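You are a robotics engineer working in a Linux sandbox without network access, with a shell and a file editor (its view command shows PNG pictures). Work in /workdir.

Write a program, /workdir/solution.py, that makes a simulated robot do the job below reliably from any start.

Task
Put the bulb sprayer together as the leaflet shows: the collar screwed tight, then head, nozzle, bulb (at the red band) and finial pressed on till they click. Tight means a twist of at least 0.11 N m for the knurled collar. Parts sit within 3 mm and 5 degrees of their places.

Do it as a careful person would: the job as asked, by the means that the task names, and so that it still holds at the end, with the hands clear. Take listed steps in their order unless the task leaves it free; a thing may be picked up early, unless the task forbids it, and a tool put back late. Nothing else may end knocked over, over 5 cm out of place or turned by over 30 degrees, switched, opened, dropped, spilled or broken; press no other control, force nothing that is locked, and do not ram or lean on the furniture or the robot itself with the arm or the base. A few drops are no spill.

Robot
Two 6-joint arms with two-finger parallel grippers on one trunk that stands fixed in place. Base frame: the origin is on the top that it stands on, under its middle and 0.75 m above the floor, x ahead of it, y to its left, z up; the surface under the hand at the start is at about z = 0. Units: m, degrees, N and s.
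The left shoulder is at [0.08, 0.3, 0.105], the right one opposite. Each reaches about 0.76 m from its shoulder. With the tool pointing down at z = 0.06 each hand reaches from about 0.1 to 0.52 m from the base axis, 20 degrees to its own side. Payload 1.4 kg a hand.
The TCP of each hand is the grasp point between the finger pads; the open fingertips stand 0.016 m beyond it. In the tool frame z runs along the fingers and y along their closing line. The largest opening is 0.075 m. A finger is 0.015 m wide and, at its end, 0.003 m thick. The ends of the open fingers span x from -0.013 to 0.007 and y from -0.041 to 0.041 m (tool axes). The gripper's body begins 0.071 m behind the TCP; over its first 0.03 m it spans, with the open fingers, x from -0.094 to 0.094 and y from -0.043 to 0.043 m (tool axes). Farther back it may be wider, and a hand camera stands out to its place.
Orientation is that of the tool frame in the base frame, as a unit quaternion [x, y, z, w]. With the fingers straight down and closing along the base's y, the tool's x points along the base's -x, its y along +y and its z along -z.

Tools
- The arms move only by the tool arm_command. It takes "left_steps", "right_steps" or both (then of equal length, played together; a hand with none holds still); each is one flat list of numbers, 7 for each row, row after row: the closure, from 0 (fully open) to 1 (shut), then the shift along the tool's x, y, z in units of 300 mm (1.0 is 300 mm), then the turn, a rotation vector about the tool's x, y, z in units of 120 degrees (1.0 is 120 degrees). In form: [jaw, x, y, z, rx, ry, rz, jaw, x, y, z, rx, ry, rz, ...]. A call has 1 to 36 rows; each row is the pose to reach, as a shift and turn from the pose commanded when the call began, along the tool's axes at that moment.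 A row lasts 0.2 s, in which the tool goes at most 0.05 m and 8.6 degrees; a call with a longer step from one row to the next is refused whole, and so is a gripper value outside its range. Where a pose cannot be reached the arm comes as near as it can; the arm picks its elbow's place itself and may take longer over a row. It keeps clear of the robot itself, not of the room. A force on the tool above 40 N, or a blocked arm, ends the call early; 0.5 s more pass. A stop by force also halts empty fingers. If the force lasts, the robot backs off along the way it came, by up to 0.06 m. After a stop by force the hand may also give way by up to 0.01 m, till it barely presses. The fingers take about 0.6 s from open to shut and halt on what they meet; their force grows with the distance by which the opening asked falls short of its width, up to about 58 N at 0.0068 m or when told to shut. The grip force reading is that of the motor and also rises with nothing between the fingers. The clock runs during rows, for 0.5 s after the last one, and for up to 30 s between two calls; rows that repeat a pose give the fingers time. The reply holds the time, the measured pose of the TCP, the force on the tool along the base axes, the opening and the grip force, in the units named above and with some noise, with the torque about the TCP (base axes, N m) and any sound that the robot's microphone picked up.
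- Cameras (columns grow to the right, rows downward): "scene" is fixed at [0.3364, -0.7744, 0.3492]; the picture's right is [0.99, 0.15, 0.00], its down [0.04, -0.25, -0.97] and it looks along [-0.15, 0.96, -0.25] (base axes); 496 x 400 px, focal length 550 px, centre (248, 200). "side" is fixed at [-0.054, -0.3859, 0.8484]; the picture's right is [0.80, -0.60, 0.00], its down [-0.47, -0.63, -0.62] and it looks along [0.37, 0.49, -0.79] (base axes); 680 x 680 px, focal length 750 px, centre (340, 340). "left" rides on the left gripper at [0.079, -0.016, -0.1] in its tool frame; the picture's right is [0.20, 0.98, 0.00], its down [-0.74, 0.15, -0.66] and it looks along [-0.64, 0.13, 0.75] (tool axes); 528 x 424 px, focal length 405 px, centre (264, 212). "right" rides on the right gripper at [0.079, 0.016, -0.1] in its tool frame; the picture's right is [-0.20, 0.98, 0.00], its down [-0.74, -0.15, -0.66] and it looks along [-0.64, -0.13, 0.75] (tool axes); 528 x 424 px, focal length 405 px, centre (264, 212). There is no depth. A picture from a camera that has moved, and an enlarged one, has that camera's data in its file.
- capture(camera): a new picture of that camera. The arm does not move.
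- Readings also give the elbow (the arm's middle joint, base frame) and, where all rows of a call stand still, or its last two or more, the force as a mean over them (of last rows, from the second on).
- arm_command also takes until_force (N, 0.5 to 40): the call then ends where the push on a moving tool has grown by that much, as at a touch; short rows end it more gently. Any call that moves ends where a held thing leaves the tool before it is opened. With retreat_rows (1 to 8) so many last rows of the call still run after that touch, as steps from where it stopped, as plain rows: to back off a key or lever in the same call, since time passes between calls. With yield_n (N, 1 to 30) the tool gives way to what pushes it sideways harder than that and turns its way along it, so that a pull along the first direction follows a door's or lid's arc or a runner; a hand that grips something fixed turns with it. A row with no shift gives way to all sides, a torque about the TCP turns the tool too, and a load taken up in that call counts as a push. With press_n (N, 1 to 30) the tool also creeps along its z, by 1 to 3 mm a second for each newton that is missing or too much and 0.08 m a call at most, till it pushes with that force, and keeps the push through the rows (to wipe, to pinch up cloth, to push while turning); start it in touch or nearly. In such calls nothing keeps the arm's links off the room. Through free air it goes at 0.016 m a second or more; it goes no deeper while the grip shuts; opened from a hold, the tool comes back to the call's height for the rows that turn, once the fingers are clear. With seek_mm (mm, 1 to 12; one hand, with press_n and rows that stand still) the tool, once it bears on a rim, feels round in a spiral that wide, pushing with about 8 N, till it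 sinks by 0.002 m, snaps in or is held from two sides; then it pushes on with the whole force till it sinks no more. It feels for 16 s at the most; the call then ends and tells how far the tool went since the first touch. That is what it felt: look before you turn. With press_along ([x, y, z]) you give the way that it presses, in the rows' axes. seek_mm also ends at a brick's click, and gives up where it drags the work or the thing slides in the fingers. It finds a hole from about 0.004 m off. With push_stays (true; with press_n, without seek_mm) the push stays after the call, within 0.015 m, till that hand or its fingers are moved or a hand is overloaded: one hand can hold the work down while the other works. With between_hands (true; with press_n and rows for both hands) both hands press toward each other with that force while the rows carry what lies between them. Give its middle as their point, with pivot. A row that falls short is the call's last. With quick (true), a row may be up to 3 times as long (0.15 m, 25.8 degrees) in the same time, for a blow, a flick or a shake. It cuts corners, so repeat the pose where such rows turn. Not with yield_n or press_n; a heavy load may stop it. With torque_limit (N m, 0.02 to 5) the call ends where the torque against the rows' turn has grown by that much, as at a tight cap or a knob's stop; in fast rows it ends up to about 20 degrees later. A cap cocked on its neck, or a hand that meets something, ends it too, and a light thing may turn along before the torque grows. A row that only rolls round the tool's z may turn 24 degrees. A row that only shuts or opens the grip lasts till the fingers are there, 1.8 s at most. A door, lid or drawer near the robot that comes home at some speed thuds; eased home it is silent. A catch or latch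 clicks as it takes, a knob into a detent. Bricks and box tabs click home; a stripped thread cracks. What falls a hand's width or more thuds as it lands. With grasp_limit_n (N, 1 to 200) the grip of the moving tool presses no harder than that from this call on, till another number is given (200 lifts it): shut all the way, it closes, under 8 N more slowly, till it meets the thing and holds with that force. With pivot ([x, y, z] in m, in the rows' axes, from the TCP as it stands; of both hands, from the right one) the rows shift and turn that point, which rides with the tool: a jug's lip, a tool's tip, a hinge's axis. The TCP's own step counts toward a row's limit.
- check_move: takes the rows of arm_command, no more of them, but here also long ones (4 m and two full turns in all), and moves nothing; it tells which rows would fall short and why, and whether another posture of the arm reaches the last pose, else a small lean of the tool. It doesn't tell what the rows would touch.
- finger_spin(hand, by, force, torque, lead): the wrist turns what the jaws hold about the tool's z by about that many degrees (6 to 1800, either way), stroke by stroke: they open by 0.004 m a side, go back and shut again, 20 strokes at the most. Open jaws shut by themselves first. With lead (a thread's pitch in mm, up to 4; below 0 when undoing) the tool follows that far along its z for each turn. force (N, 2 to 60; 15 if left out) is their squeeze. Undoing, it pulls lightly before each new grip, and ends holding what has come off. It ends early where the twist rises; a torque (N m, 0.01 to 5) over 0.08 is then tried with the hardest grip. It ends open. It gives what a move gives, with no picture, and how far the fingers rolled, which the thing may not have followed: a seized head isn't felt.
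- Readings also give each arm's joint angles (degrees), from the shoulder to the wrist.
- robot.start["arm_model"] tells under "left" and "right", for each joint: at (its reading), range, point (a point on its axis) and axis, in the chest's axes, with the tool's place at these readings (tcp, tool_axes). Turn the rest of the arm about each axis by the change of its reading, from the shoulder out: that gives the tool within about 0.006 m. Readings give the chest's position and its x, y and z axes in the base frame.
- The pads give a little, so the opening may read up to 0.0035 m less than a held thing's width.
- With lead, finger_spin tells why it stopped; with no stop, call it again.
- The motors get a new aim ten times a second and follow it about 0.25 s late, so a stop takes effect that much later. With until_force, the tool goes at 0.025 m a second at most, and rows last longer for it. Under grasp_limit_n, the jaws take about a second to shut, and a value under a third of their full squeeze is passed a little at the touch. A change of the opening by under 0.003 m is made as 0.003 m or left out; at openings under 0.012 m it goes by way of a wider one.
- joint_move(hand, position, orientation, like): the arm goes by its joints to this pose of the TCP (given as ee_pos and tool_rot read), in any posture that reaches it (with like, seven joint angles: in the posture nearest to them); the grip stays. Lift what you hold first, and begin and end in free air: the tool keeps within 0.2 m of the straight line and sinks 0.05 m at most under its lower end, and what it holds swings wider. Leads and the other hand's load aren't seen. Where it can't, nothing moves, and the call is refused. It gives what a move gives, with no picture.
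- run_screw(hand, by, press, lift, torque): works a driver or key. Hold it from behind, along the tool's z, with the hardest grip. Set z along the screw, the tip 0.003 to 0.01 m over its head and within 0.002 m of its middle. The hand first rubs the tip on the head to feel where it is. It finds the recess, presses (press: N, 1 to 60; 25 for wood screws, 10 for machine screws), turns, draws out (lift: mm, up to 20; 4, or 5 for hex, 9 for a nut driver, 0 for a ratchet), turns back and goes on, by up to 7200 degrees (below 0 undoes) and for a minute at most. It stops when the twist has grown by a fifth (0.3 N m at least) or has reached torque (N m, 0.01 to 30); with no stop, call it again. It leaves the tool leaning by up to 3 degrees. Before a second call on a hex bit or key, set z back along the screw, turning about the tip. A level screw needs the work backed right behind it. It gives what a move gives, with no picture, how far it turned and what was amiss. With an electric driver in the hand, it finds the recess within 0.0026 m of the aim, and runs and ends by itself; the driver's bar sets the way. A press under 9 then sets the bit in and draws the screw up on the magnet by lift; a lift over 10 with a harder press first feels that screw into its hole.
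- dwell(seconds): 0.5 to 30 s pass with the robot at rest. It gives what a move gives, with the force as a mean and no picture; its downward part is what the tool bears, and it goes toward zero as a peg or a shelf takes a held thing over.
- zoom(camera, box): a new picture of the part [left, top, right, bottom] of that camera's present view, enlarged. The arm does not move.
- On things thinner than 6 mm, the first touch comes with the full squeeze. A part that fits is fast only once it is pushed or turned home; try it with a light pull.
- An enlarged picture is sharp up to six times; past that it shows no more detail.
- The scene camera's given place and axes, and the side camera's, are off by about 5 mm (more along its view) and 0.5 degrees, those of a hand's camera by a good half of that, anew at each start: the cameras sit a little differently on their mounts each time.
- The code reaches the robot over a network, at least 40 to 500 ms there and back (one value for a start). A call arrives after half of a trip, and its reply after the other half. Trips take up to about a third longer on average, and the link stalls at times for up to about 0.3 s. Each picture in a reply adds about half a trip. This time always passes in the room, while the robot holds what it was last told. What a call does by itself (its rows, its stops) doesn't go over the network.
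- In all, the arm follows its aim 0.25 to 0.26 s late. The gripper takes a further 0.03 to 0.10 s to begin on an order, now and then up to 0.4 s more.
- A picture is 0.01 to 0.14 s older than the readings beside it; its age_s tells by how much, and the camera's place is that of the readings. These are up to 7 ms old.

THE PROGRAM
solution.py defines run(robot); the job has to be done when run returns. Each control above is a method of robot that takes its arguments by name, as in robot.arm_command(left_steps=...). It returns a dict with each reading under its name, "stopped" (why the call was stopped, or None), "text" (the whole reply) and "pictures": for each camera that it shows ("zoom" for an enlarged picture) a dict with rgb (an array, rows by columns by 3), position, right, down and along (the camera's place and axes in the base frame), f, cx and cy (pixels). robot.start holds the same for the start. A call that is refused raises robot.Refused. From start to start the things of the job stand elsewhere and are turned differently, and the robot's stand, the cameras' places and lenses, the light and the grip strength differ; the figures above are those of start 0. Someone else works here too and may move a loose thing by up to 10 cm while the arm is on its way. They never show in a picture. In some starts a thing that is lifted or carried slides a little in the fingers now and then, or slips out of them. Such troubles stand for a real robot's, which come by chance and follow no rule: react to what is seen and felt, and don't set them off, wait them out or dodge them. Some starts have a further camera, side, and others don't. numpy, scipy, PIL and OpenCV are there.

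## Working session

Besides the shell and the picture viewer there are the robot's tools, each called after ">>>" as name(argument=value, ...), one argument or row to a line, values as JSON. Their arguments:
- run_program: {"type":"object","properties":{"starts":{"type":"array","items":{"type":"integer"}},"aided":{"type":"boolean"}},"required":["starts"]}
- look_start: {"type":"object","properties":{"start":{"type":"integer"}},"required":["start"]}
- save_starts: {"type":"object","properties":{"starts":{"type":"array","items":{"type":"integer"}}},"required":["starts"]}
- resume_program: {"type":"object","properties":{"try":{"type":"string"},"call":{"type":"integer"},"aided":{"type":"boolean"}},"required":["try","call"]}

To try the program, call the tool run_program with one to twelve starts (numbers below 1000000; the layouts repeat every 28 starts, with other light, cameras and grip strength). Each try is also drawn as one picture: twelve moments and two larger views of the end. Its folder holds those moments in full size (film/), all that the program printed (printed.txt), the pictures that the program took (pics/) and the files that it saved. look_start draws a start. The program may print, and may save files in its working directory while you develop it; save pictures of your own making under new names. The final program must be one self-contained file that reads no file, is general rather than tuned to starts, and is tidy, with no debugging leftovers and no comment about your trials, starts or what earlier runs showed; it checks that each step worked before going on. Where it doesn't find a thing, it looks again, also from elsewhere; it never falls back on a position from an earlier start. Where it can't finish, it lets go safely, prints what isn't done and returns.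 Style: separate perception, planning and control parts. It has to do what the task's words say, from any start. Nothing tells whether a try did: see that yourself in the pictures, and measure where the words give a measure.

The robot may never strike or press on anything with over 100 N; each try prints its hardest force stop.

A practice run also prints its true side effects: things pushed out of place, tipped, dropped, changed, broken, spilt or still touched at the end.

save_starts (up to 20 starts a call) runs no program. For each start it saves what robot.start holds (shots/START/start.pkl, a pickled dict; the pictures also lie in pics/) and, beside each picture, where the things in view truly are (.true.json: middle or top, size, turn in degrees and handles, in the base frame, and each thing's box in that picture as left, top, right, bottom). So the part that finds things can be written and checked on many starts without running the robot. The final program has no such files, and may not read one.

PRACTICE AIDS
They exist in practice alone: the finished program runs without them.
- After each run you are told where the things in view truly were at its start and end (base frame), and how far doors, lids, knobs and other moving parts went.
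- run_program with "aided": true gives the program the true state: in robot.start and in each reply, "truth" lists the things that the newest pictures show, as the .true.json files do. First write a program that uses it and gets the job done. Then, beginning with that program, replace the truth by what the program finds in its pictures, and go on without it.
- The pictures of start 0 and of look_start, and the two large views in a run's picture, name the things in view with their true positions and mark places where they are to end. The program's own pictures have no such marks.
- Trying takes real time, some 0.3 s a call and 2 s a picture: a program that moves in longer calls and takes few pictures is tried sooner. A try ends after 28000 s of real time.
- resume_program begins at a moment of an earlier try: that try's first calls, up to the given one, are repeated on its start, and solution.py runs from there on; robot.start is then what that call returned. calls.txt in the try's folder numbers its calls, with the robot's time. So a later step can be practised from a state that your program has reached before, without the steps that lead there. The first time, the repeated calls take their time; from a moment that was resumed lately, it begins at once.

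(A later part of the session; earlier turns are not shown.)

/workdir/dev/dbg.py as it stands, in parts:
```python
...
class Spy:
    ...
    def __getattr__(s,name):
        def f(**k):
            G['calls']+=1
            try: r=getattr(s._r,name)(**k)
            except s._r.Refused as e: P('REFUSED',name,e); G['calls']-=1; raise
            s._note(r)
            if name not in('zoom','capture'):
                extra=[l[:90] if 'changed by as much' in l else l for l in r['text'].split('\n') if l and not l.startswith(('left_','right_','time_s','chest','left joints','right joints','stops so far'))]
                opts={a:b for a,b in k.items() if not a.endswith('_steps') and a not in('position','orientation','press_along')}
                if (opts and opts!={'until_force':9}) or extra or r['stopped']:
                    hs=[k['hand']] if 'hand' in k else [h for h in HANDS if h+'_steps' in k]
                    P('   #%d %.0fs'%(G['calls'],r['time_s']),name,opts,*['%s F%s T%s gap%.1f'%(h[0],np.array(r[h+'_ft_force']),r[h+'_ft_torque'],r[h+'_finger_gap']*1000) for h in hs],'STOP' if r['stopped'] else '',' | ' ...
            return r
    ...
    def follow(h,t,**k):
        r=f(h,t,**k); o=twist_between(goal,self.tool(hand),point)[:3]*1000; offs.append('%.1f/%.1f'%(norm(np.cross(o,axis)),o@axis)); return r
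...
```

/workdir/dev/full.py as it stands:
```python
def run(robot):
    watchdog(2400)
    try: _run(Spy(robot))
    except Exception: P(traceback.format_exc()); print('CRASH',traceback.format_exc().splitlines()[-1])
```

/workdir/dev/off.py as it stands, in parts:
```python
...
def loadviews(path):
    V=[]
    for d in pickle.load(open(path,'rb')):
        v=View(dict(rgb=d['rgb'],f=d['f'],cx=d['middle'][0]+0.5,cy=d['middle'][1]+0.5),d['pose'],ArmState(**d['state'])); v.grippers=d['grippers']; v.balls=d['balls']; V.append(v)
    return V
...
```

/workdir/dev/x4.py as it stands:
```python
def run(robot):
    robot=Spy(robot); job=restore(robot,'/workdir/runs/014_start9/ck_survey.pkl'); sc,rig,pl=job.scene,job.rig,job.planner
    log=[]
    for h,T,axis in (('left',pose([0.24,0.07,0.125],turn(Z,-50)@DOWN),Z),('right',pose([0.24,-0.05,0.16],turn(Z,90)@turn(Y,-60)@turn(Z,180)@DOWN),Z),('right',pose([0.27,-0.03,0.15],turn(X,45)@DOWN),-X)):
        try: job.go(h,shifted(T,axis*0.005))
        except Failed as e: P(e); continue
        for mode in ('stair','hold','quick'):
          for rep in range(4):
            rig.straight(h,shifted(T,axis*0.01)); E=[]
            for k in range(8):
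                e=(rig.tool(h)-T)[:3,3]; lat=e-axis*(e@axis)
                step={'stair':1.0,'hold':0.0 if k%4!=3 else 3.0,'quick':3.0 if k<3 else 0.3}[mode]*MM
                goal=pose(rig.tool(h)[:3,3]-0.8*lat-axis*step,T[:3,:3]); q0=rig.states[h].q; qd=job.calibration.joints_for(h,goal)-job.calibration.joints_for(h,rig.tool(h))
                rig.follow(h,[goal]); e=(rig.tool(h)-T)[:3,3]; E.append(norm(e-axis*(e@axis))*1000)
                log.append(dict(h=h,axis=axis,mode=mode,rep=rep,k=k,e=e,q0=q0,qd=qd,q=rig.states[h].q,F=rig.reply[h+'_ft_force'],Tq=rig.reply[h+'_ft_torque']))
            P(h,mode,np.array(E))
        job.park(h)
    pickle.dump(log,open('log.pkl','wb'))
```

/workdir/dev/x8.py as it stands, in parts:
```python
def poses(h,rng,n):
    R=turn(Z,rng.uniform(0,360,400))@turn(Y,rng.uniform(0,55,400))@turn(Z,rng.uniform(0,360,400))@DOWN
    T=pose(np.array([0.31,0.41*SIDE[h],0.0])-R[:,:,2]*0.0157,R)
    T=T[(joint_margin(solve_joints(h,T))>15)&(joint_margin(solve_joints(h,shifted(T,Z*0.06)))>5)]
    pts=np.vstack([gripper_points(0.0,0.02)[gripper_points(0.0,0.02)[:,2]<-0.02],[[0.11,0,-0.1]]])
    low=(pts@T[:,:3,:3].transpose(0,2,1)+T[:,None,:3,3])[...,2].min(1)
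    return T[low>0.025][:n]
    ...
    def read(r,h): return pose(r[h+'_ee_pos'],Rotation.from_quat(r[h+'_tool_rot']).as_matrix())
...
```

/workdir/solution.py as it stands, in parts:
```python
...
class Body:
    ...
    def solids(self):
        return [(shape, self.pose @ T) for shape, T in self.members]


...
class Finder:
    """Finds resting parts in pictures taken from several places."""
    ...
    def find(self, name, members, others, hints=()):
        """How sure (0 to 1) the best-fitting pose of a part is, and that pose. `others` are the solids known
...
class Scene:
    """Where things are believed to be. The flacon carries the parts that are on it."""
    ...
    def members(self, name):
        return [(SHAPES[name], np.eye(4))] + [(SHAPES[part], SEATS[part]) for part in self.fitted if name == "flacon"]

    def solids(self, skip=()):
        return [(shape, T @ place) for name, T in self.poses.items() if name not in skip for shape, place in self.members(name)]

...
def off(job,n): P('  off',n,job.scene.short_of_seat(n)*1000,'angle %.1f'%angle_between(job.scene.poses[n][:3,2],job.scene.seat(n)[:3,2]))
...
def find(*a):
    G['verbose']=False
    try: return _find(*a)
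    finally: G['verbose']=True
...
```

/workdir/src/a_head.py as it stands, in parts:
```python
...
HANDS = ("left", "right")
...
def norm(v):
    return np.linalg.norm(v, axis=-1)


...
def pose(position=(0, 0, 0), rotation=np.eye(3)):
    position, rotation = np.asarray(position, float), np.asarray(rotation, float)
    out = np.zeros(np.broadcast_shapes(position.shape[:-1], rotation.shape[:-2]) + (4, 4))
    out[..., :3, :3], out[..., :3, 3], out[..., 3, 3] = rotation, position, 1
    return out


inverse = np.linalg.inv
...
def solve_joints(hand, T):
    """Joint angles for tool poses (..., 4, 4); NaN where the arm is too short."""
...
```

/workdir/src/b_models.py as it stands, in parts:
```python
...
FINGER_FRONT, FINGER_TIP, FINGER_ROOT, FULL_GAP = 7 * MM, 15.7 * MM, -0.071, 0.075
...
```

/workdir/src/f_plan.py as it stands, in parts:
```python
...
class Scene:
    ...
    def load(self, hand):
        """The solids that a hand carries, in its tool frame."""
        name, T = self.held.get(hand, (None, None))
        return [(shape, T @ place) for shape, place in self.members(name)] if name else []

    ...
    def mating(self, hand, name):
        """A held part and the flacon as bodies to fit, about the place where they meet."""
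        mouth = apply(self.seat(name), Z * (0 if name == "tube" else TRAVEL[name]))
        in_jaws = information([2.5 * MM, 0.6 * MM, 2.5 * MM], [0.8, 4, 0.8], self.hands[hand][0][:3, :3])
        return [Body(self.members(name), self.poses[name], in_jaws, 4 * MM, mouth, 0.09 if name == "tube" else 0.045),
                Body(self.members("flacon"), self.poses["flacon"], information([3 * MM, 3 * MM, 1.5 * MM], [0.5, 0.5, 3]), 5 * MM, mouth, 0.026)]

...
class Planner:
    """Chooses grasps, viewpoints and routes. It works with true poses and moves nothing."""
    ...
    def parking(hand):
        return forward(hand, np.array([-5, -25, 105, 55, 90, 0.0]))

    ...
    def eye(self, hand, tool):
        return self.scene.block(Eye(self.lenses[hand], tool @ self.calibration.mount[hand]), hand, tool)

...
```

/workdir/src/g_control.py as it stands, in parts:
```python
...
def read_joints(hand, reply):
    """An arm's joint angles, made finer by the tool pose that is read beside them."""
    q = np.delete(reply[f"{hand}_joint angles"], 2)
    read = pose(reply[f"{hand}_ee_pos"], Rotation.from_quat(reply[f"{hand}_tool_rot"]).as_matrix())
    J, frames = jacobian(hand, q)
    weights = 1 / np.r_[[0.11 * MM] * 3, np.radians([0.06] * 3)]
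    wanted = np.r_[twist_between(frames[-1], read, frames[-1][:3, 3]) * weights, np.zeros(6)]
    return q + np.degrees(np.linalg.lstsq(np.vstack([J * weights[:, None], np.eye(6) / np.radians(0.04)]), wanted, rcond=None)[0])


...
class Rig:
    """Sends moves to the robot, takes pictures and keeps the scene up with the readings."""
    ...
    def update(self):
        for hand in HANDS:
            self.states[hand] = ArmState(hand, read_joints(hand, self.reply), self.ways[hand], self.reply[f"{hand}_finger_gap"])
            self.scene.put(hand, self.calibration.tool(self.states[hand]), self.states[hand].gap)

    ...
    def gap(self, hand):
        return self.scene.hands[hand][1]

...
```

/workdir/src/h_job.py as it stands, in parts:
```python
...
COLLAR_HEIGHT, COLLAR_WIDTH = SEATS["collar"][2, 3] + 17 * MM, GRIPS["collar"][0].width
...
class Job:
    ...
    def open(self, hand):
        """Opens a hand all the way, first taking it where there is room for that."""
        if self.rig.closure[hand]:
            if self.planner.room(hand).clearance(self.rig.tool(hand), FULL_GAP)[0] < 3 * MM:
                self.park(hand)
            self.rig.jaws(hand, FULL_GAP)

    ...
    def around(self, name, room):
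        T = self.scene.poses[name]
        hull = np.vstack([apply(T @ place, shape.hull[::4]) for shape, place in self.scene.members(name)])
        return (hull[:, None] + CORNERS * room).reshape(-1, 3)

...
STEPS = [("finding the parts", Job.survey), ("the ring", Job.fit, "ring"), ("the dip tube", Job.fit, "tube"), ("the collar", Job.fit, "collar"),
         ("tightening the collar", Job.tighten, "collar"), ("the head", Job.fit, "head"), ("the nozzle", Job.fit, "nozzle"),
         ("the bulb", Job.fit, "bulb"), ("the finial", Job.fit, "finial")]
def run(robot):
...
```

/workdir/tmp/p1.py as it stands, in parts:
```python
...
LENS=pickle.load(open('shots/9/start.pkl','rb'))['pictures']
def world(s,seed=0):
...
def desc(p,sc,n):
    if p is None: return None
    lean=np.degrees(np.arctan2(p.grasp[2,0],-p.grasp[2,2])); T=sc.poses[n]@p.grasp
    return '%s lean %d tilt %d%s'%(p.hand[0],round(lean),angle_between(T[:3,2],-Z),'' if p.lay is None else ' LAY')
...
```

```bash
cd /workdir; sed -n 290,530p src/f_plan.py; cat tmp/det.py dev/off.py
```

```text
    def parking(hand):
        return forward(hand, np.array([-5, -25, 105, 55, 90, 0.0]))

    # ---- viewpoints

    def _lookouts(self, hand, targets, distances, elevations):
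        """Random tool poses within reach from which a hand's camera has each target in its picture."""
        draw = functools.partial(self.random.uniform, size=len(targets))
        R = turn(Z, draw(0, 360)) @ turn(Y, 90 + draw(*elevations)) @ turn(Z, draw(0, 360))
        cameras = pose(targets - R[:, :, 2] * draw(*distances)[:, None], R @ turn(X, draw(-16, 8)) @ turn(Y, draw(-20, 20)))
        tools = cameras @ inverse(self.calibration.mount[hand])
        return tools[self.margin(hand, tools) > 8]

    def eye(self, hand, tool):
        return self.scene.block(Eye(self.lenses[hand], tool @ self.calibration.mount[hand]), hand, tool)

    def shown(self, hand, tool, points, solids=()):
        """Which points a hand's camera would show."""
        eye = self.eye(hand, tool)
        seen = eye.shows(eye.project(points), 12)
        seen[seen] = ~hidden(eye, points[seen], solids)
        return seen

    def survey(self, hand, points, wanted, count, floor):
        """Viewpoints from which a hand sees most of the points; `wanted` weighs them and shrinks for those seen."""
        tools = self._lookouts(hand, points[self.random.choice(len(points), 4000, p=wanted / wanted.sum())], (0.2, 0.34), (45, 90))
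        tools = tools[self._alone(hand, floor=floor).clearance(tools, FULL_GAP) > 0.025][:120]
        cameras = tools @ self.calibration.mount[hand]
        worth = np.array([self.shown(hand, tool, points) for tool in tools]) * ramp(cdist(cameras[:, :3, 3], points), 0.55, 0.3)
        chosen = []
        for _ in range(count):
            best = np.argmax(worth @ wanted)
            chosen.append(tools[best])
            wanted *= 1 - 0.7 * worth[best]
            worth[best] = 0
        ordered = [self.scene.hands[hand][0]]
        while chosen:
            ordered.append(chosen.pop(np.argmin([np.abs(solve_joints(hand, T) - solve_joints(hand, ordered[-1])).max() for T in chosen])))
        return ordered[1:]

    def viewpoints(self, hand, point, rate, others=(), floor=0.0, elevations=(10, 85)):
        """Tool poses, clear of the poses that the other hand has or will take, from which a hand's camera
        has a point in its picture. The best by `rate` (of the view's direction) and by nearness come first."""
        tools = self._lookouts(hand, np.tile(point, (6000, 1)), (0.15, 0.36), elevations)
        tools = tools[solve_joints(hand, tools)[:, 0] < 68]
        rays = point - (tools @ self.calibration.mount[hand])[:, :3, 3]
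        swing = np.abs(solve_joints(hand, tools) - solve_joints(hand, self.scene.hands[hand][0])).max(1)
        tools = tools[np.argsort(-rate(unit(rays)) * (1 - 0.6 * norm(rays) - swing / 1500))[:300]]
        for other in others or [self.scene.hands[OTHER[hand]]]:
            tools = tools[Room(self.scene, hand, other, floor=floor).clearance(tools, FULL_GAP) > 0.022] if len(tools) else tools
        return tools

    def watch(self, hand, name, seated):
        """Poses from which the other hand's camera best helps to line a held part up with its seat."""
        seat, gap = self.scene.seat(name), self.scene.hands[hand][1]
        near, hover = (shifted(seated, seat[:3, 2] * (TRAVEL[name] + way)) for way in (2 * MM, HOVER))
        ahead = self.imagining(hand, near)
        bodies, own = ahead.scene.mating(hand, name), ahead.eye(hand, near)
        own.slack = FIRM
        ray = unit(bodies[0].centre - own.pose[:3, 3])
        tools = self.viewpoints(OTHER[hand], bodies[0].centre, lambda rays: ramp(np.abs(np.cross(rays, ray) @ seat[:3, 2]), -0.1, 0.4),
                                [(T, gap + 2 * JAW_ROOM) for T in (hover, seated)], elevations=(10, 55))[:40]
        doubts = [doubt([own, ahead.eye(OTHER[hand], tool)], bodies) for tool in tools]
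        return tools[np.argsort([np.trace(D) - 0.8 * seat[:3, 2] @ D @ seat[:3, 2] for D in doubts])[:5]]

    def imagining(self, hand, tool):
        """A planner for the scene with a hand, and what it holds, at another pose."""
        other, scene = copy.copy(self), copy.copy(self.scene)
        other.scene, scene.hands, scene.poses = scene, dict(scene.hands), dict(scene.poses)
        scene.put(hand, tool, scene.hands[hand][1])
        return other

    # ---- grasps

    def grasps(self, name):
        key = name, len(self.scene.members(name))
        if key not in self._grasps:
            self._grasps[key] = Grasps(GRIPS[name], self.scene.members(name))
        return self._grasps[key]

    def costs(self, room, tools, widths, way, use=True, shut=True):
        """What it costs a hand to come to each tool pose from `way` off it, or to leave it so; infinite where it can't."""
        costs = np.full(len(tools), np.inf)
        rows = np.flatnonzero(np.broadcast_to(use, len(tools)))
        stops = np.array([shifted(tools, way * share)[rows] for share in (0, 0.5, 1)])
        margins = self.margin(room.hand, stops.reshape(-1, 4, 4)).reshape(3, -1).min(0) if len(rows) else np.zeros(0)
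        for width in np.unique(widths):
            pick = (margins > 3) & (np.broadcast_to(widths, len(tools))[rows] == width)
            clear = np.full(len(rows), room.NEAR)
            for stop, least in zip(stops, (0, 1 * MM, 3 * MM)):
                if pick.any():
                    clear[pick] = np.minimum(clear[pick], room.clearance(stop[pick], width + 2 * JAW_ROOM) - least)
                    pick &= clear > 0
            if shut and pick.any():
                pick[pick] = room.clearance(stops[0][pick], width) > 0.2 * MM
            costs[rows[pick]] = 2 * ramp(clear[pick], 2.5 * MM, 0) + ramp(clear[pick], 15 * MM, 0) + 2 * ramp(margins[pick], 15, 3) ** 2
        return costs

    def _at_rest(self, hand, name, T, use=True):
        """Cost of each way to take a resting part, or to lay it down so."""
        grasps = self.grasps(name)
        tools = T @ grasps.tools
        level, steep = np.abs(tools[:, 2, 1]), -tools[:, 2, 2]
        in_stand = name == "tube" and T[2, 2] > 0.9
        way = T[:3, 2] * (TRAVEL[name] + HOVER) if in_stand else Z * STANDOFF
        use = use & (level < 0.14 + (level[steep > 0.6].min() if (steep > 0.6).any() else 0)) & (steep > 0.55)
        return self.costs(self._alone(hand, skip=[name]), tools, grasps.width, way, use) + 4 * level + 1 - steep

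    def _on_seat(self, hand, name):
        """Cost of putting a part on with each way to hold it."""
        grasps, seat = self.grasps(name), self.scene.seat(name)
        room, way = Room(self.scene, hand, skip=[name]), seat[:3, 2] * (TRAVEL[name] + HOVER)
        yaws = range(0, 180, 15) if name == "head" else [0]
        return grasps.by_kind(np.min([self.costs(room, seat @ pose(0 * Z, turn(Z, yaw)) @ grasps.tools, grasps.width, way, grasps.final) for yaw in yaws], axis=0))

    def seatings(self, hand, name):
        """The tool poses in which a hand can have the part that it holds on its seat, and their costs."""
        seat, in_hand = self.scene.seat(name), self.scene.held[hand][1]
        tools = seat @ pose(0 * Z, turn(Z, np.arange(0, 360, 10))) @ inverse(in_hand)
        costs = self.costs(Room(self.scene, hand), tools, self.scene.hands[hand][1], seat[:3, 2] * (TRAVEL[name] + HOVER))
        costs += np.nan_to_num(np.abs(solve_joints(hand, tools)[:, 5])) / 200
        if name == "head":
            costs += 0.8 * (turn_to_front(tools @ in_hand) ** 2 > FRONT_TOLERANCE ** 2)
        if np.isinf(costs.min()):
            raise Failed(f"the {name} can't be put on as it is held")
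        order = np.argsort(costs)[:np.isfinite(costs).sum()]
        return tools[order], costs[order]

    def bracing(self, hand, name):
        """A seating for a part that goes in from the side, and a grasp for the other hand that takes the push and sees the seat."""
        other, (frame, grip), scene = OTHER[hand], BRACES[name], self.scene
        if ("brace", name) not in self._grasps:
            self._grasps["brace", name] = Grasps([grip], [(shape, inverse(frame) @ T) for shape, T in scene.members("flacon")[-2:]])
        grasps, way = self._grasps["brace", name], scene.seat(name)[:3, 2]
        tools = scene.poses["flacon"] @ frame @ grasps.tools
        alone = self.costs(Room(scene, other, skip=[name]), tools, grasps.width, -tools[:, :3, 2] * STANDOFF, tools[:, 2, 2] < -0.2, False) + grasps.cost
        rows, gap, pairs = np.argsort(alone)[:min(np.isfinite(alone).sum(), 500)], scene.hands[hand][1] + 2 * JAW_ROOM, []
        for seated, cost in zip(*self.seatings(hand, name)):
            clear = np.min([Room(Scene(), other, (shifted(seated, way * short), gap)).clearance(tools[rows], grip.width)
                            for short in (-3 * MM, TRAVEL[name] + HOVER)], axis=0) if len(rows) else np.zeros(0)
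            total = cost + alone[rows] + 4 * ramp(clear, 15 * MM, 0) + 2 * (np.abs(tools[rows, :3, 2] @ way)) ** 2
            pairs += [(total[k], seated, rows[k]) for k in np.argsort(total)[:30:4] if clear[k] > 3 * MM]
        best = (np.inf, None, None)
        for total, seated, k in sorted(pairs, key=lambda pair: pair[0])[:30]:
            ahead = self.imagining(hand, shifted(seated, way * (TRAVEL[name] + 2 * MM)))
            ahead.scene.put(other, tools[k], grip.width)
            eyes = [ahead.eye(h, ahead.scene.hands[h][0]) for h in (hand, other)]
            eyes[0].slack = FIRM
            D = doubt(eyes, ahead.scene.mating(hand, name))
            best = min(best, (total + np.sqrt(np.trace(D) - 0.8 * way @ D @ way) / (0.1 * MM), seated, k), key=lambda option: option[0])
        if best[1] is None:
            raise Failed(f"no way to hold the sprayer against the {name}")
        self.last_cost = best[0]
        return best[1], Pick(other, frame @ grasps.tools[best[2]], grip.width, from_above=False)

    def stroke(self, hand, height, width, yaws):
        """The longest run of upright tool poses about the flacon's axis, through some of these yaws, that a hand can follow."""
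        T = self.scene.poses["flacon"]
        tools = pose(apply(T, Z * height), turn(Z, yaws) @ DOWN)
        fine = (self.margin(hand, tools) > 6) & (Room(self.scene, hand, skip=["flacon"]).clearance(tools, width + 2 * JAW_ROOM) > 5 * MM)
        fine[1:] &= np.abs(np.diff(solve_joints(hand, tools)[:, 5])) < 30
        runs = [list(run) for good, run in itertools.groupby(range(len(tools)), lambda k: fine[k]) if good]
        return tools[max(runs, key=len, default=[])]

    def free_spots(self, name, wish, count, needed):
        """Places on the mat for a part, near a wished-for one and clear of other things by about `needed`."""
        grid = np.stack(np.meshgrid(np.arange(-0.08, 0.041, 0.01), np.arange(-0.22, 0.221, 0.01), [0]), -1).reshape(-1, 3)
        spots = apply(self.scene.board, grid)
        things = np.vstack([apply(T, shape.hull) for shape, T in self.scene.solids([name])] + [apply(self.scene.board, p) for p in FIXTURES])
        free = (cdist(spots[:, :2], things[:, :2]) - 0.3 * things[:, 2]).min(1) - SHAPES[name].radius * 0.7
        cost, found = norm(spots[:, :2] - wish[:2]) + 2 * np.maximum(needed - free, 0) + (free < 0), []
        for _ in range(count):
            found.append(spots[np.argmin(cost)])
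            cost += norm(spots - found[-1]) < 0.06
        return found

    def move(self, name, goals, hands=HANDS):
        """The best grasp with which one hand can shift a part to one of the goals."""
        grasps, best = self.grasps(name), (np.inf, None)
        for hand in hands:
            takes = self._at_rest(hand, name, self.scene.poses[name]) + grasps.cost
            for extra, goal in goals:
                costs = takes + extra + self._at_rest(hand, name, goal, np.isfinite(takes))
                k = np.argmin(costs)
                if costs[k] < best[0]:
                    best = costs[k], Pick(hand, grasps.tools[k], grasps.width[k], goal)
        if best[1] is None:
            raise Failed(f"no way to move the {name}")
        return best[1]

    def laying(self, hand):
        """A pose on the mat in which a hand can lay down what it holds."""
        name, in_hand = self.scene.held[hand]
        tilt, spins = REST_TILTS[name][0], (0, 180) if name == "head" else range(0, 360, 20)
        spots = self.free_spots(name, np.array([0.24, 0.1 * SIDE[hand]]), 2, 0.03)
        ways = [(tilt, yaw, spin) for yaw in (range(0, 360, 20) if tilt else [0]) for spin in spins]
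        ways += [(other, yaw, spin) for other in REST_TILTS[name][1:2] for yaw in range(0, 360, 40) for spin in spins]
        poses = np.array([resting(name, spot, *way) for spot in spots for way in ways])
        tools = poses @ inverse(in_hand)
        costs = self.costs(self._alone(hand, floor=-2 * MM), tools, self.scene.hands[hand][1], Z * STANDOFF, tools[:, 2, 2] < -0.1)
        if np.isinf(costs.min()):
            raise Failed(f"no place to lay the {name} down")
        return poses[np.argmin(costs + 4 * np.abs(tools[:, 2, 1]) + tools[:, 2, 2] + np.array([way[0] != tilt for way in ways] * len(spots)))]

    def fetch(self, name):
        """The grasp with which to take a part: one that also puts it on, or else the first of a few that lay it down anew."""
        grasps, start = self.grasps(name), self.scene.poses[name]
        ahead = {hand: self._on_seat(hand, name) + grasps.cost for hand in HANDS}
        takes = {hand: self._at_rest(hand, name, start) for hand in HANDS}
        lays, rests, best = dict.fromkeys(HANDS, np.full(len(grasps.kind), -1)), None, (np.inf, None)
        for regrasps in range(4):
            for hand in HANDS:
                k = np.argmin(takes[hand] + ahead[hand])
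                if takes[hand][k] + ahead[hand][k] < best[0]:
                    best = takes[hand][k] + ahead[hand][k], (hand, k, lays[hand][k])
            if best[0] < REGRASP_COST * (regrasps + 2):
                break
            rests = rests or self._rests(name)
            onward = np.array([min((costs[hand] + ahead[hand]).min() for hand in HANDS) for _, costs in rests]) + REGRASP_COST
            for hand in HANDS:
                table = np.array([grasps.by_kind(costs[hand]) for _, costs in rests]) + onward[:, None] + grasps.cost
                lays[hand], ahead[hand] = np.where(table.min(0) < ahead[hand], table.argmin(0), lays[hand]), np.minimum(table.min(0), ahead[hand])
        if best[1] is None:
            raise Failed(f"no way to take the {name}")
        hand, k, lay = best[1]
        return Pick(hand, grasps.tools[k], grasps.width[k], rests[lay][0] if lay >= 0 else None)

    def _rests(self, name):
        """Poses in which a part could be laid on the mat, each with the cost of the ways to hold it there."""
        spots = [spot for side in (1, -1) for spot in self.free_spots(name, np.array([0.24, 0.1 * side]), 1, 0.03)]
        tilt = REST_TILTS[name][0]
        poses = [resting(name, spot, tilt, yaw) for spot in spots for yaw in (range(0, 360, 30) if tilt else [0])]
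        if name in ("ring", "collar"):
            poses += [resting(name, spot, 90, yaw) for spot in spots for yaw in range(0, 360, 45)]
        return [(T, {hand: self._at_rest(hand, name, T) for hand in HANDS}) for T in poses]
exec(open('tmp/p1.py').read().split("if __name__")[0])
import re
ims=[]; LOG=[]
Finder.trace=lambda s,n,b,r,v: LOG.append('(%d,%d t%d r%.2f s%.2f c%.2f v%d)'%(*(b.centre[:2]*1000),angle_between(b.pose[:3,2],Z),r,b.support,b.colour,len(v)))
for run in sorted(glob.glob('runs/*/survey.pkl')):
    if not re.search(sys.argv[1],run): continue
    V=loadviews(run)[:16]; sc=Scene(); T=truth(int(re.search(r'start(\d+)',run)[1])%28); ck=run.replace('survey','ck_survey')
    sc.board=B=pickle.load(open(ck,'rb'))['scene']['board'] if os.path.exists(ck) else pose([*T['board']['centre'][:2],BOARD_TOP],turn(Z,T['board']['yaw']+90))
    sc.poses['tube']=B@pose(np.array([45,220,63])*MM); sc.poses['nozzle']=B@pose(np.array([-45,-228,14])*MM,axes(Y,Z)); sc.poses['bulb']=B@pose(np.array([65,-142.5,20])*MM,axes(-Y,Z))
    t=time.time(); F=Finder(V,B); print(run,'%.1fs'%(time.time()-t))
    for n in ['flacon','head','collar','finial','ring']:
        t=time.time(); LOG.clear(); r,P=F.find(n,sc.members(n),sc.solids())
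        if P is None: print('  ',n,'NONE'); ims.append(np.zeros((200,200,3),np.uint8)); continue
        c=apply(P,SHAPES[n].centre); sc.poses[n]=P
        print('  ',n,'r%.2f'%r,((c-T[n]['centre'])*1000).round(0),'tilt %d/%d'%(angle_between(P[:3,2],Z),T[n]['tilt']),'%.1fs'%(time.time()-t),*(LOG if n in sys.argv[2:] else [len(LOG)]))
        v=max([v for v in V if v.shows(v.project(c),20) and not hidden(v,c[None])[0]] or V[:1],key=lambda v:v.scale_at(c)); u=v.project(c); h=(SHAPES[n].radius+0.008)*v.scale_at(c); k=100/h
        im=cv2.warpAffine(v.rgb,np.array([[k,0,100-u[0]*k],[0,k,100-u[1]*k]]),(200,200),flags=cv2.INTER_CUBIC)
        for p in (Outline(v,Body(sc.members(n),P,None),[(SHAPES[n],P)],100).pixels-u)*k+100: cv2.circle(im,tuple(int(x) for x in np.rint(p*16)),12,(0,255,0),-1,cv2.LINE_AA,4)
        ims.append(im)
sheet(ims,10)
# offline helpers
import os,sys,glob,pickle,json,time
os.environ.setdefault('OPENBLAS_NUM_THREADS','1')
for f in sorted(glob.glob('/workdir/src/[a-z]_*.py')): exec(compile(open(f).read(),f,'exec'))
np.set_printoptions(precision=4,suppress=True,linewidth=170)
def oldviews(run):
    L=pickle.load(open(run+'/log.pkl','rb')); V=[]; last={}; way={}
    for e in L:
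        h=e['cam']; p=e['pic']; G=pose(p['position'],axes(p['along'],np.asarray(p['right']))); v=View(p,G,None); v.given=G; v.hand=h; q=solve_joints(h,v.given@inverse(camera_mount(h)))
        w=way.get(h,np.zeros(6)); d=q-last.get(h,q); w=np.where(np.abs(d)>0.5,np.sign(d),w); way[h]=w; last[h]=q
        v.state=ArmState(h,q,w,e['st'][h+'_finger_gap']); v.tag=e['tag']; v.truth=e['st'].get('truth'); V.append(v)
    return V
def draw(view,bodies,others=(),k=1):
    im=cv2.resize(view.rgb,None,fx=k,fy=k,interpolation=cv2.INTER_CUBIC); solids=[s for b in bodies for s in b.solids()]+list(others)
    for b,c in zip(bodies,[(0,255,0),(0,255,255),(255,0,255),(255,255,0)]*5):
        o=Outline(view,b,solids,160)
        for u in (o.pixels+0.5)*k-0.5: cv2.circle(im,tuple(int(x) for x in np.rint(u*16)),14,c,-1,cv2.LINE_AA,4)
    return im
def sheet(ims,cols,w=None,out='/workdir/tmp/a.png'):
    if w: ims=[cv2.resize(i,(w,int(w*424/528)),interpolation=cv2.INTER_AREA) for i in ims]
    ims=list(ims)
    while len(ims)%cols: ims.append(ims[0]*0)
    cv2.imwrite(out,np.vstack([np.hstack(ims[i:i+cols]) for i in range(0,len(ims),cols)])[:,:,::-1])
def label(im,t): cv2.putText(im,t,(3,20),0,0.6,(0,0,0),4); cv2.putText(im,t,(3,20),0,0.6,(255,255,0),1); return im
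def loadviews(path):
    V=[]
    for d in pickle.load(open(path,'rb')):
        v=View(dict(rgb=d['rgb'],f=d['f'],cx=d['middle'][0]+0.5,cy=d['middle'][1]+0.5),d['pose'],ArmState(**d['state'])); v.grippers=d['grippers']; v.balls=d['balls']; V.append(v)
    return V
def load_ck(path):
    st=pickle.load(open(path,'rb')); cal=Calibration(); cal.__dict__.update(st['cal']); sc=Scene(); sc.__dict__.update(st['scene'])
    return sc,Planner(sc,cal,st['lens'])
```

```bash
cd /workdir; cat tmp/p1.py; cat tmp/ed.py; dev/mk.sh dev/dbg.py dev/x9.py dev/full.py; sed -n 1,189p src/a_head.py
```

```text
exec(open('dev/off.py').read())
def truth(s):
    T={}
    for f in glob.glob(f'shots/{s}/pics/*.true.json'):
        for t in json.load(open(f))['things']: T[t['name'].split()[-1]]=t
    return T
LENS=pickle.load(open('shots/9/start.pkl','rb'))['pictures']
def world(s,seed=0):
    T=truth(s); sc=Scene(); rng=np.random.default_rng(s+100*seed); b=T['board']; sc.board=pose([*b['centre'][:2],BOARD_TOP],turn(Z,b['yaw']+90))
    B=sc.board
    sc.poses['tube']=B@pose(np.array([45,220,63])*MM); sc.poses['nozzle']=B@pose(np.array([-45,-228,14])*MM,axes(Y,Z)); sc.poses['bulb']=B@pose(np.array([65,-142.5,20])*MM,axes(-Y,Z))
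    for n in ['flacon','ring','collar','head','finial']:
        if n not in T: continue
        R=turn(Z,rng.uniform(0,360))@turn(X,T[n]['tilt'] if n!='ring' else 0)
        P=pose(np.array(T[n]['centre'])-R@SHAPES[n].centre,R); g=Room(sc,'left').ground(apply(P,SHAPES[n].hull)).min()
        sc.poses[n]=shifted(P,-Z*g)
    for h in HANDS: sc.hands[h]=(Planner.parking(h),FULL_GAP)
    return sc,Planner(sc,Calibration(),LENS)
def desc(p,sc,n):
    if p is None: return None
    lean=np.degrees(np.arctan2(p.grasp[2,0],-p.grasp[2,2])); T=sc.poses[n]@p.grasp
    return '%s lean %d tilt %d%s'%(p.hand[0],round(lean),angle_between(T[:3,2],-Z),'' if p.lay is None else ' LAY')
if __name__=='__main__':
  print(Planner.parking('left'))
  for s in range(0,28):
    sc,pl=world(s); out=[]; t0=time.time()
    spot=pl.free_spots('flacon',np.array([0.24,0.02]),1,0.02)[0]; F=sc.poses['flacon']
    p=pl.move('flacon',[(0,pose(spot,turn(Z,a)@F[:3,:3])) for a in (0,-45,45)]); out.append(desc(p,sc,'flacon')); sc.poses['flacon']=pose(spot,turn(Z,180))
    for n in SEATS:
        if n not in sc.poses: sc.fitted.append(n); continue
        for k in range(3):
            try: p=pl.fetch(n)
            except Failed as e: out.append(n+' FAIL'); break
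            out.append(n[:2]+':'+desc(p,sc,n))
            if p.lay is None: break
            sc.poses[n]=p.lay
        del sc.poses[n]; sc.fitted.append(n)
    print(s,spot[:2].round(2),' | '.join(map(str,out)).replace('lean ','').replace(' tilt ','/'),'%.0fs'%(time.time()-t0),flush=True)
def sub(f,a,b,n=1):
    f='/workdir/'+f; s=open(f).read(); assert a in s,(f,a); open(f,'w').write(s.replace(a,b) if n==0 else s.replace(a,b,n))
def between(f,a,b,new):
    f='/workdir/'+f; s=open(f).read(); i=s.index(a); j=s.index(b,i) if b else len(s); open(f,'w').write(s[:i]+new+s[j:])
2305 solution.py
"""Puts the bulb sprayer together: ring, dip tube, collar, head, nozzle, bulb, finial.

Sections: geometry and kinematics, models of the parts, perception, planning, control, the job.
Lengths are in metres and angles in degrees unless a name or comment says otherwise.
A pose is a 4 x 4 matrix in the base frame.
"""
import copy
import functools
import itertools
from dataclasses import dataclass

import cv2
import numpy as np
from scipy.linalg import block_diag
from scipy.spatial.distance import cdist
from scipy.spatial.transform import Rotation

cv2.setNumThreads(1)

MM = 0.001
X, Y, Z = np.eye(3)
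HANDS = ("left", "right")
OTHER = {"left": "right", "right": "left"}


class Failed(Exception):
    """A step did not work."""


class Lost(Failed):
    """A thing is not where it was believed to be."""

    def __init__(self, name):
        super().__init__(f"the {name} is not where it was")
        self.name = name


# ======================================================================================
# Geometry and kinematics
# ======================================================================================

def norm(v):
    return np.linalg.norm(v, axis=-1)


def unit(v):
    v = np.asarray(v, float)
    return v / np.maximum(norm(v), 1e-12)[..., None]


def angle_between(a, b):
    return float(np.degrees(np.arccos(np.clip(unit(a) @ unit(b), -1, 1))))


def turn(axis, degrees):
    """Rotation matrix (or a stack of them) about an axis."""
    return Rotation.from_rotvec(np.multiply.outer(np.radians(degrees), unit(axis))).as_matrix()


def turn_between(a, b):
    """The smallest rotation that takes direction a to direction b."""
    axis = np.cross(a, b)
    return turn(axis, angle_between(a, b)) if norm(axis) > 1e-9 else np.eye(3)


def axes(z, x):
    """Rotation with the given z axis and its x axis as near to x as can be."""
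    z = unit(z)
    x = unit(x - z * np.dot(x, z))
    return np.column_stack([x, np.cross(z, x), z])


def pose(position=(0, 0, 0), rotation=np.eye(3)):
    position, rotation = np.asarray(position, float), np.asarray(rotation, float)
    out = np.zeros(np.broadcast_shapes(position.shape[:-1], rotation.shape[:-2]) + (4, 4))
    out[..., :3, :3], out[..., :3, 3], out[..., 3, 3] = rotation, position, 1
    return out


inverse = np.linalg.inv


def apply(T, points):
    return np.asarray(points) @ T[:3, :3].T + T[:3, 3]


def shifted(T, shift):
    out = np.array(T)
    out[..., :3, 3] += shift
    return out


def twisted(T, twist, centre):
    """The pose turned about a centre by twist[3:] (radians) and shifted by twist[:3]."""
    R = Rotation.from_rotvec(twist[3:]).as_matrix()
    return pose(centre + twist[:3] + R @ (T[:3, 3] - centre), R @ T[:3, :3])


def twist_between(A, B, centre):
    """The twist about a centre that takes pose A to pose B."""
    D = B @ inverse(A)
    return np.r_[apply(D, centre) - centre, Rotation.from_matrix(D[:3, :3]).as_rotvec()]


def line_between(A, B, step=0.02, step_angle=6.0):
    """Poses on the straight way from A (left out) to B."""
    twist = twist_between(A, B, A[:3, 3])
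    count = max(1, int(np.ceil(max(norm(twist[:3]) / step, np.degrees(norm(twist[3:])) / step_angle))))
    return np.array([twisted(A, twist * k / count, A[:3, 3]) for k in range(1, count + 1)])


SIDE = {"left": 1, "right": -1}
BASE = {hand: np.array([0.06, 0.3 * side, 0.105]) for hand, side in SIDE.items()}
SHOULDER_OFFSET, UPPER_ARM, FOREARM, WRIST_DROP = 0.02, 0.264, np.array([0.245, 0, 0.06]), 0.074
WRIST_TO_TCP = np.array([0.044, 0, 0.1662])
JOINT_LOW = np.array([-148, -88, 2, -88, 2, -118.0])
JOINT_HIGH = np.array([173, 118, 175, 88, 178, 118.0])
DOWN = np.diag([-1.0, 1, -1])


def chain(hand, q):
    """Frames of the six links and of the tool for joint angles q (..., 6)."""
    q, side = np.asarray(q, float), SIDE[hand]
    steps = [(BASE[hand], Z, -side * q[..., 0]), (X * SHOULDER_OFFSET, Y, q[..., 1]),
             (Z * UPPER_ARM, Y, q[..., 2] - 90), (FOREARM, Y, q[..., 3] - 90),
             (-Z * WRIST_DROP, X, side * (q[..., 4] - 90)), (0 * Z, Z, side * q[..., 5])]
    frames, T = [], np.eye(4)
    for offset, axis, angle in steps:
        T = T @ pose(offset, turn(axis, angle))
        frames.append(T)
    return frames + [T @ pose(DOWN @ WRIST_TO_TCP, DOWN)]


def forward(hand, q):
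    return chain(hand, q)[-1]


def solve_joints(hand, T):
    """Joint angles for tool poses (..., 4, 4); NaN where the arm is too short."""
    side, R = SIDE[hand], T[..., :3, :3]
    wrist = T[..., :3, 3] - R @ WRIST_TO_TCP - BASE[hand]
    swing = np.degrees(np.arctan2(wrist[..., 1], wrist[..., 0]))
    M = turn(Z, -swing) @ R @ DOWN
    pitch = np.arctan2(M[..., 0, 2], M[..., 2, 2])
    lean = -np.degrees(np.arcsin(np.clip(M[..., 1, 2], -1, 1)))
    roll = np.degrees(np.arctan2(M[..., 1, 0], M[..., 1, 1]))
    out = norm(wrist[..., :2]) - SHOULDER_OFFSET + WRIST_DROP * np.sin(pitch)
    up = wrist[..., 2] + WRIST_DROP * np.cos(pitch)
    fore = norm(FOREARM)
    cosine = (out ** 2 + up ** 2 - UPPER_ARM ** 2 - fore ** 2) / (2 * UPPER_ARM * fore)
    bend = np.arccos(np.where(np.abs(cosine) < 1, cosine, np.nan))
    shoulder = np.degrees(np.arctan2(out, up) - np.arctan2(fore * np.sin(bend), UPPER_ARM + fore * np.cos(bend)))
    elbow = np.degrees(bend + np.arctan2(FOREARM[2], FOREARM[0]))
    return np.stack([-side * swing, shoulder, elbow, np.degrees(pitch) + 180 - shoulder - elbow,
                     90 + side * lean, side * roll], axis=-1)


def joint_margin(q):
    """Degrees to the nearest joint stop; the elbow counts as stopped before it is straight."""
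    low = np.maximum(JOINT_LOW, [-999, -999, 28, -999, -999, -999])
    return np.nan_to_num(np.minimum(q - low, JOINT_HIGH - q).min(axis=-1), nan=-99)


def jacobian(hand, q):
    """Twist of the tool about its TCP for each radian of each joint."""
    frames, side = chain(hand, q), SIDE[hand]
    spins = np.array([T[:3, :3] @ a for T, a in zip(frames, (-side * Z, Y, Y, Y, side * X, side * Z))])
    levers = frames[-1][:3, 3] - np.array([T[:3, 3] for T in frames[:6]])
    return np.hstack([np.cross(spins, levers), spins]).T, frames


LINK_MASSES = [(1, 1.2, (0, 0, 0.13)), (2, 1.0, (0.12, 0, 0.03)), (3, 0.45, (0.017, 0, -0.074)), (5, 0.7, (-0.005, 0, -0.06))]


def gravity_torques(J, frames):
    """Torque (N m) that the arm's own weight puts on each joint."""
    torque = np.zeros(6)
    for link, mass, centre in LINK_MASSES:
        lever = apply(frames[link], centre) - frames[-1][:3, 3]
        torque[:link + 1] -= 9.81 * mass * (J[2] + np.cross(J[3:].T, lever)[:, 2])[:link + 1]
    return torque


def camera_mount(hand):
    """Nominal pose of a hand's camera (x right, y down, z along) in the tool frame."""
    side = SIDE[hand]
    return pose([0.0787, -0.0164 * side, -0.1003], axes([-0.6427, 0.1332 * side, 0.7545], np.array([0.2031 * side, 0.9792, 0])))
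```

```bash
cd /workdir; nproc; cat > dev/mock.py <<'E'
# dry run of the job's control flow with a perfect robot and blind perception:  mock.py LAYOUT|RUN_FOLDER [seed]
import os,sys
os.environ['OPENBLAS_NUM_THREADS']='1'
os.chdir('/workdir')
exec(open('tmp/p1.py').read().split("if __name__")[0])
arg=sys.argv[1]; seed=int(sys.argv[2]) if len(sys.argv)>2 else 0
_truth=truth
def truth(s):
    T={}
    for f in glob.glob(f'shots/{s}/pics/*.true.json'):
        for t in json.load(open(f))['things']:
            if t['centre'][2]>-0.05: T[t['name'].split()[-1]]=t
    return T
class Robot:
    class Refused(Exception): pass
    def __init__(s):
        s.T={h:Planner.parking(h) for h in HANDS}; s.gap=dict.fromkeys(HANDS,FULL_GAP); s.width={h:0 for h in HANDS}; s.n=0; s.rows=0; s.start=dict(s.reply(),pictures=LENS)
    def reply(s):
        r=dict(text='',stopped=None,time_s=0)
        for h in HANDS:
            r[h+'_joint angles']=np.insert(solve_joints(h,s.T[h]),2,0); r[h+'_ee_pos']=s.T[h][:3,3]; r[h+'_tool_rot']=Rotation.from_matrix(s.T[h][:3,:3]).as_quat(); r[h+'_finger_gap']=s.gap[h]; r[h+'_ft_force']=np.zeros(3)
        return r
    def arm_command(s,**k):
        s.n+=1
        for h in HANDS:
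            if h+'_steps' in k:
                R=np.reshape(k[h+'_steps'],(-1,7)); assert 1<=len(R)<=36; s.rows+=len(R); last=np.eye(4)
                for r in R:
                    D=pose(r[1:4]*0.3,Rotation.from_rotvec(np.radians(r[4:]*120)).as_matrix()); d=inverse(last)@D; last=D
                    v=np.degrees(Rotation.from_matrix(d[:3,:3]).as_rotvec())
                    if norm(d[:3,3])>0.05 or norm(v)>8.6: print('   STEP TOO LONG',norm(d[:3,3]),v); raise s.Refused('long')
                s.T[h]=s.T[h]@D; s.gap[h]=max((1-r[0])*FULL_GAP,s.width[h] if r[0]==1 else 0)
        return s.reply()
rb=Robot(); job=Job(rb); out=[]
if arg.isdigit(): sc,_=world(int(arg),seed); W=sc.poses; B=sc.board
else:
    st=pickle.load(open(arg,'rb')); W=st['poses']; B=st['board']
def survey(j):
    j.scene.board=B; j.scene.poses.update(W); j.rig.update()
STEPS[0]=('find',survey)
Job.recheck=lambda j,n,h: j.around(n,0.008)
def measure(j,h,n): j.scene.mating(h,n)
Job.measure=measure
_take=Job.take
def take(j,n,p):
    rb.width[p.hand]=p.width; out.append(n[:3]+':'+desc(p,j.scene,n).replace('lean ','').replace(' tilt ','/')); _take(j,n,p)
Job.take=take
_gc=Job.grip_collar
def gc(j,h,t): rb.width[h]=COLLAR_WIDTH; out.append('gc%s%d'%(h[0],len(t))); return _gc(j,h,t)
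Job.grip_collar=gc
def push(r,*a): r.clicks+=1
Rig.push=push
def screw(r,h,tools,*a): r.follow(h,tools); return job.turned>600
Rig.screw=screw
def locate(j,n,views=()): out.append('LOCATE '+n); j.doubted.discard(n)
Job.locate=locate
import traceback
def note(j,w,*a):
    if w=='mishap': out.append('\n   MISHAP %s | %s\n'%(a[0],' < '.join('%s:%d'%(f.name,f.lineno) for f in traceback.extract_tb(a[0].__traceback__)[::-1][:4])))
Job.note=note
_J=Job; Job=lambda r: job
t0=time.time(); _p=print
def print(*a,**k):
    if not str(a[0]).startswith('Mishap:'): out.append(' '.join(map(str,a)))
try: run(rb)
except Exception: out.append(traceback.format_exc())
_p(arg,*out,'| calls %d rows %d %.0fs'%(rb.n,rb.rows,time.time()-t0),flush=True)
E
time timeout 500 python3 dev/mock.py 0
```

```text
2
0 fla:l -5/4 LAY rin:l 0/0 tub:l -15/14 col:l 0/0 gcl32 gcl32 gcl32 gcl32 gcl32 hea:r 70/30 noz:r -90/0 fla:l -5/15 bul:r 90/0 fla:l -5/60 fin:l 100/0 LAY fin:r 65/34 The sprayer is together. | calls 156 rows 1219 40s
real	0m40.134s
user	0m37.431s
sys	0m2.664s
```

```bash
cd /workdir; cat > tmp/smoke.py <<'E'
import os
os.environ['OPENBLAS_NUM_THREADS']='1'
os.makedirs('/workdir/tmp/sm',exist_ok=True); os.chdir('/workdir/tmp/sm')
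exec(open('/workdir/solution.py').read())
src=open('/workdir/dev/off.py').read(); exec(src[src.index('def loadviews'):])
run=glob.glob('/workdir/runs/029_start3*/')[0]
V=loadviews(run+'survey.pkl'); st=pickle.load(open(run+'ck_survey.pkl','rb'))
sc=Scene(); sc.__dict__.update(st['scene'])
print(Finder(V,sc.board).find('flacon',sc.members('flacon'),sc.solids()))
E
timeout 200 python3 tmp/smoke.py; cat tmp/sm/log.txt
```

```text
(np.float64(0.7691756778894537), array([[ 1. , -0. ,  0. ,  0.3],
       [ 0. ,  1. ,  0. ,  0.1],
       [-0. , -0. ,  1. ,  0. ],
       [ 0. ,  0. ,  0. ,  1. ]]))
    cand flacon 258,74 t0 r0.77 s0.76 c0.89 v4
```

```bash
cd /workdir; (seq 1 27 | xargs -P 2 -I{} timeout 400 python3 dev/mock.py {} > tmp/mock.txt 2>&1 &)
```

```text
(no output)
```

>>> run_program(
  starts=[3,5,16,22],
)

```text
start 3: the program ran to its end; ended at 92 s after 38 calls; force stops 0; side effects: none; picture: runs/030_start3/film.png
truly, at the start (base frame, m): cut glass flacon middle [0.248, 0.08, 0.048], turned 142.0 degrees; fluted neck ring middle [0.19, -0.05, 0.014], turned 25.0 degrees; dip tube middle [0.308, 0.27, 0.052], turned -90.0 degrees; knurled collar middle [0.319, 0.196, 0.017], turned 66.0 degrees; spray head middle [0.125, -0.118, 0.008], turned -79.0 degrees; spray nozzle middle [0.218, -0.161, 0.023], turned 166.0 degrees; netted bulb middle [0.328, -0.134, 0.029], turned 92.0 degrees; enamel finial middle [0.119, 0.285, 0.008], turned -169.0 degrees; sprayer leaflet middle [0.509, 0.087, 0.133], turned -92.0 degrees; sprayer kit board middle [0.263, 0.05, 0.036], turned -90.0 degrees
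truly, at the end (base frame, m): cut glass flacon middle [0.248, 0.08, 0.048], turned 142.0 degrees; fluted neck ring middle [0.19, -0.05, 0.014], turned 25.0 degrees; dip tube middle [0.308, 0.27, 0.052], turned -90.0 degrees; knurled collar middle [0.319, 0.196, 0.017], turned 66.0 degrees; spray head middle [0.125, -0.118, 0.008], turned -79.0 degrees; spray nozzle middle [0.218, -0.161, 0.023], turned 166.0 degrees; netted bulb middle [0.328, -0.134, 0.029], turned 92.0 degrees; enamel finial middle [0.119, 0.285, 0.008], turned -169.0 degrees; sprayer leaflet middle [0.509, 0.087, 0.133], turned -92.0 degrees; sprayer kit board middle [0.263, 0.05, 0.036], turned -90.0 degrees
CRASH ValueError: operands could not be broadcast together with shapes (0,) (0,8)

start 5: the program ran to its end; ended at 852 s after 487 calls; force stops 0; side effects: none; picture: runs/030_start5/film.png
truly, at the start (base frame, m): cut glass flacon middle [0.233, 0.082, 0.048], turned 39.0 degrees; fluted neck ring middle [0.19, 0.205, 0.014], turned 71.0 degrees; dip tube middle [0.304, 0.271, 0.052], turned -89.0 degrees; knurled collar middle [0.374, 0.199, 0.017], turned -10.0 degrees; spray head middle [0.236, -0.112, 0.017], turned -93.0 degrees; spray nozzle middle [0.219, -0.161, 0.023], turned 167.0 degrees; netted bulb middle [0.329, -0.133, 0.029], turned 92.0 degrees; enamel finial middle [0.169, 0.257, 0.017], turned 7.0 degrees; sprayer leaflet middle [0.544, 0.075, 0.133], turned -80.0 degrees; sprayer kit board middle [0.262, 0.05, 0.036], turned -89.0 degrees; fan kit board middle [0.216, 0.084, -0.18], turned -90.0 degrees
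truly, at the end (base frame, m): cut glass flacon middle [0.228, 0.023, 0.048], turned 8.0 degrees; fluted neck ring middle [0.228, 0.023, 0.07], turned -96.0 degrees; dip tube middle [0.228, 0.023, 0.067], turned -78.0 degrees; knurled collar middle [0.228, 0.023, 0.084], turned -89.0 degrees; spray head middle [0.228, 0.023, 0.111], turned -151.0 degrees; spray nozzle middle [0.253, 0.036, 0.115], turned -62.0 degrees; netted bulb middle [0.182, -0.002, 0.115], turned 119.0 degrees; enamel finial middle [0.228, 0.023, 0.137], turned -67.0 degrees; sprayer leaflet middle [0.544, 0.075, 0.133], turned -80.0 degrees; sprayer kit board middle [0.262, 0.05, 0.036], turned -89.0 degrees
Mishap: the flacon is not where it was.
Mishap: the flacon is not where it was.
The sprayer is together.

start 16: the program ran to its end; ended at 607 s after 305 calls; force stops 0; side effects: none; picture: runs/030_start16/film.png
truly, at the start (base frame, m): cut glass flacon middle [0.308, 0.085, 0.048], turned 61.0 degrees; fluted neck ring middle [0.265, 0.339, 0.011], turned 143.0 degrees; dip tube middle [0.358, 0.27, 0.052], turned -90.0 degrees; knurled collar middle [0.407, 0.171, 0.017], turned 7.0 degrees; spray head middle [0.169, -0.094, 0.008], turned 10.0 degrees; spray nozzle middle [0.268, -0.161, 0.023], turned 166.0 degrees; netted bulb middle [0.378, -0.134, 0.029], turned 92.0 degrees; enamel finial middle [0.184, 0.229, 0.009], turned 126.0 degrees; sprayer kit board middle [0.313, 0.05, 0.036], turned -90.0 degrees; sprayer leaflet middle [0.586, -0.008, 0.133], turned -103.0 degrees
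truly, at the end (base frame, m): cut glass flacon middle [0.09, -0.001, 0.029], turned 54.0 degrees; fluted neck ring middle [0.093, -0.024, 0.018], turned 54.0 degrees; dip tube middle [0.092, -0.02, 0.021], turned -156.0 degrees; knurled collar middle [0.094, -0.037, 0.015], turned 14.0 degrees; spray head middle [0.169, -0.094, 0.008], turned 10.0 degrees; spray nozzle middle [0.268, -0.161, 0.023], turned 166.0 degrees; netted bulb middle [0.378, -0.134, 0.029], turned 92.0 degrees; enamel finial middle [0.183, 0.233, 0.008], turned 117.0 degrees; sprayer kit board middle [0.313, 0.05, 0.036], turned -90.0 degrees; sprayer leaflet middle [0.586, -0.008, 0.133], turned -103.0 degrees
Mishap: the ring is not where it was.
Mishap: the flacon is not where it was.
Mishap: the flacon is not where it was.
Mishap: the flacon is not where it was.
Mishap: the flacon is not where it was.
Mishap: the flacon is not where it was.
Mishap: the flacon is not where it was.
Not done: tightening the collar, the head, the nozzle, the bulb, the finial.

start 22: the program ran to its end; ended at 1345 s after 789 calls; force stops 0; side effects: none; picture: runs/030_start22/film.png
truly, at the start (base frame, m): cut glass flacon middle [0.223, -0.014, 0.048], turned -170.0 degrees; fluted neck ring middle [0.009, 0.091, 0.005], turned 111.0 degrees; dip tube middle [0.308, 0.22, 0.052], turned -90.0 degrees; knurled collar middle [0.318, 0.13, 0.017], turned -90.0 degrees; spray head middle [0.144, -0.133, 0.014], turned -82.0 degrees; spray nozzle middle [0.218, -0.211, 0.023], turned 167.0 degrees; netted bulb middle [0.328, -0.184, 0.029], turned 92.0 degrees; enamel finial middle [0.275, 0.248, 0.017], turned 64.0 degrees; sprayer leaflet middle [0.514, -0.094, 0.133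], turned -85.0 degrees; sprayer kit board middle [0.263, 0.0, 0.036], turned -90.0 degrees
truly, at the end (base frame, m): cut glass flacon middle [0.239, 0.027, 0.048], turned -17.0 degrees; fluted neck ring middle [0.239, 0.028, 0.07], turned 120.0 degrees; dip tube middle [0.239, 0.027, 0.067], turned -9.0 degrees; knurled collar middle [0.239, 0.027, 0.084], turned -131.0 degrees; spray head middle [0.239, 0.027, 0.111], turned -174.0 degrees; spray nozzle middle [0.267, 0.03, 0.115], turned -84.0 degrees; netted bulb middle [0.186, 0.022, 0.115], turned 96.0 degrees; enamel finial middle [0.14, 0.139, 0.008], turned 155.0 degrees; sprayer leaflet middle [0.514, -0.094, 0.133], turned -85.0 degrees; sprayer kit board middle [0.263, 0.0, 0.036], turned -90.0 degrees
Mishap: the right hand stopped on its way: out of reach.
Mishap: the right hand stopped on its way: out of reach.
Mishap: the ring is not where it was.
Mishap: the ring does not go on.
Mishap: no place to lay the ring down.
Mishap: the flacon is not where it was.
Mishap: the flacon is not where it was.
Mishap: the flacon is not where it was.
Mishap: the flacon is not where it was.
Mishap: the flacon is not where it was.
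The sprayer is together.
```

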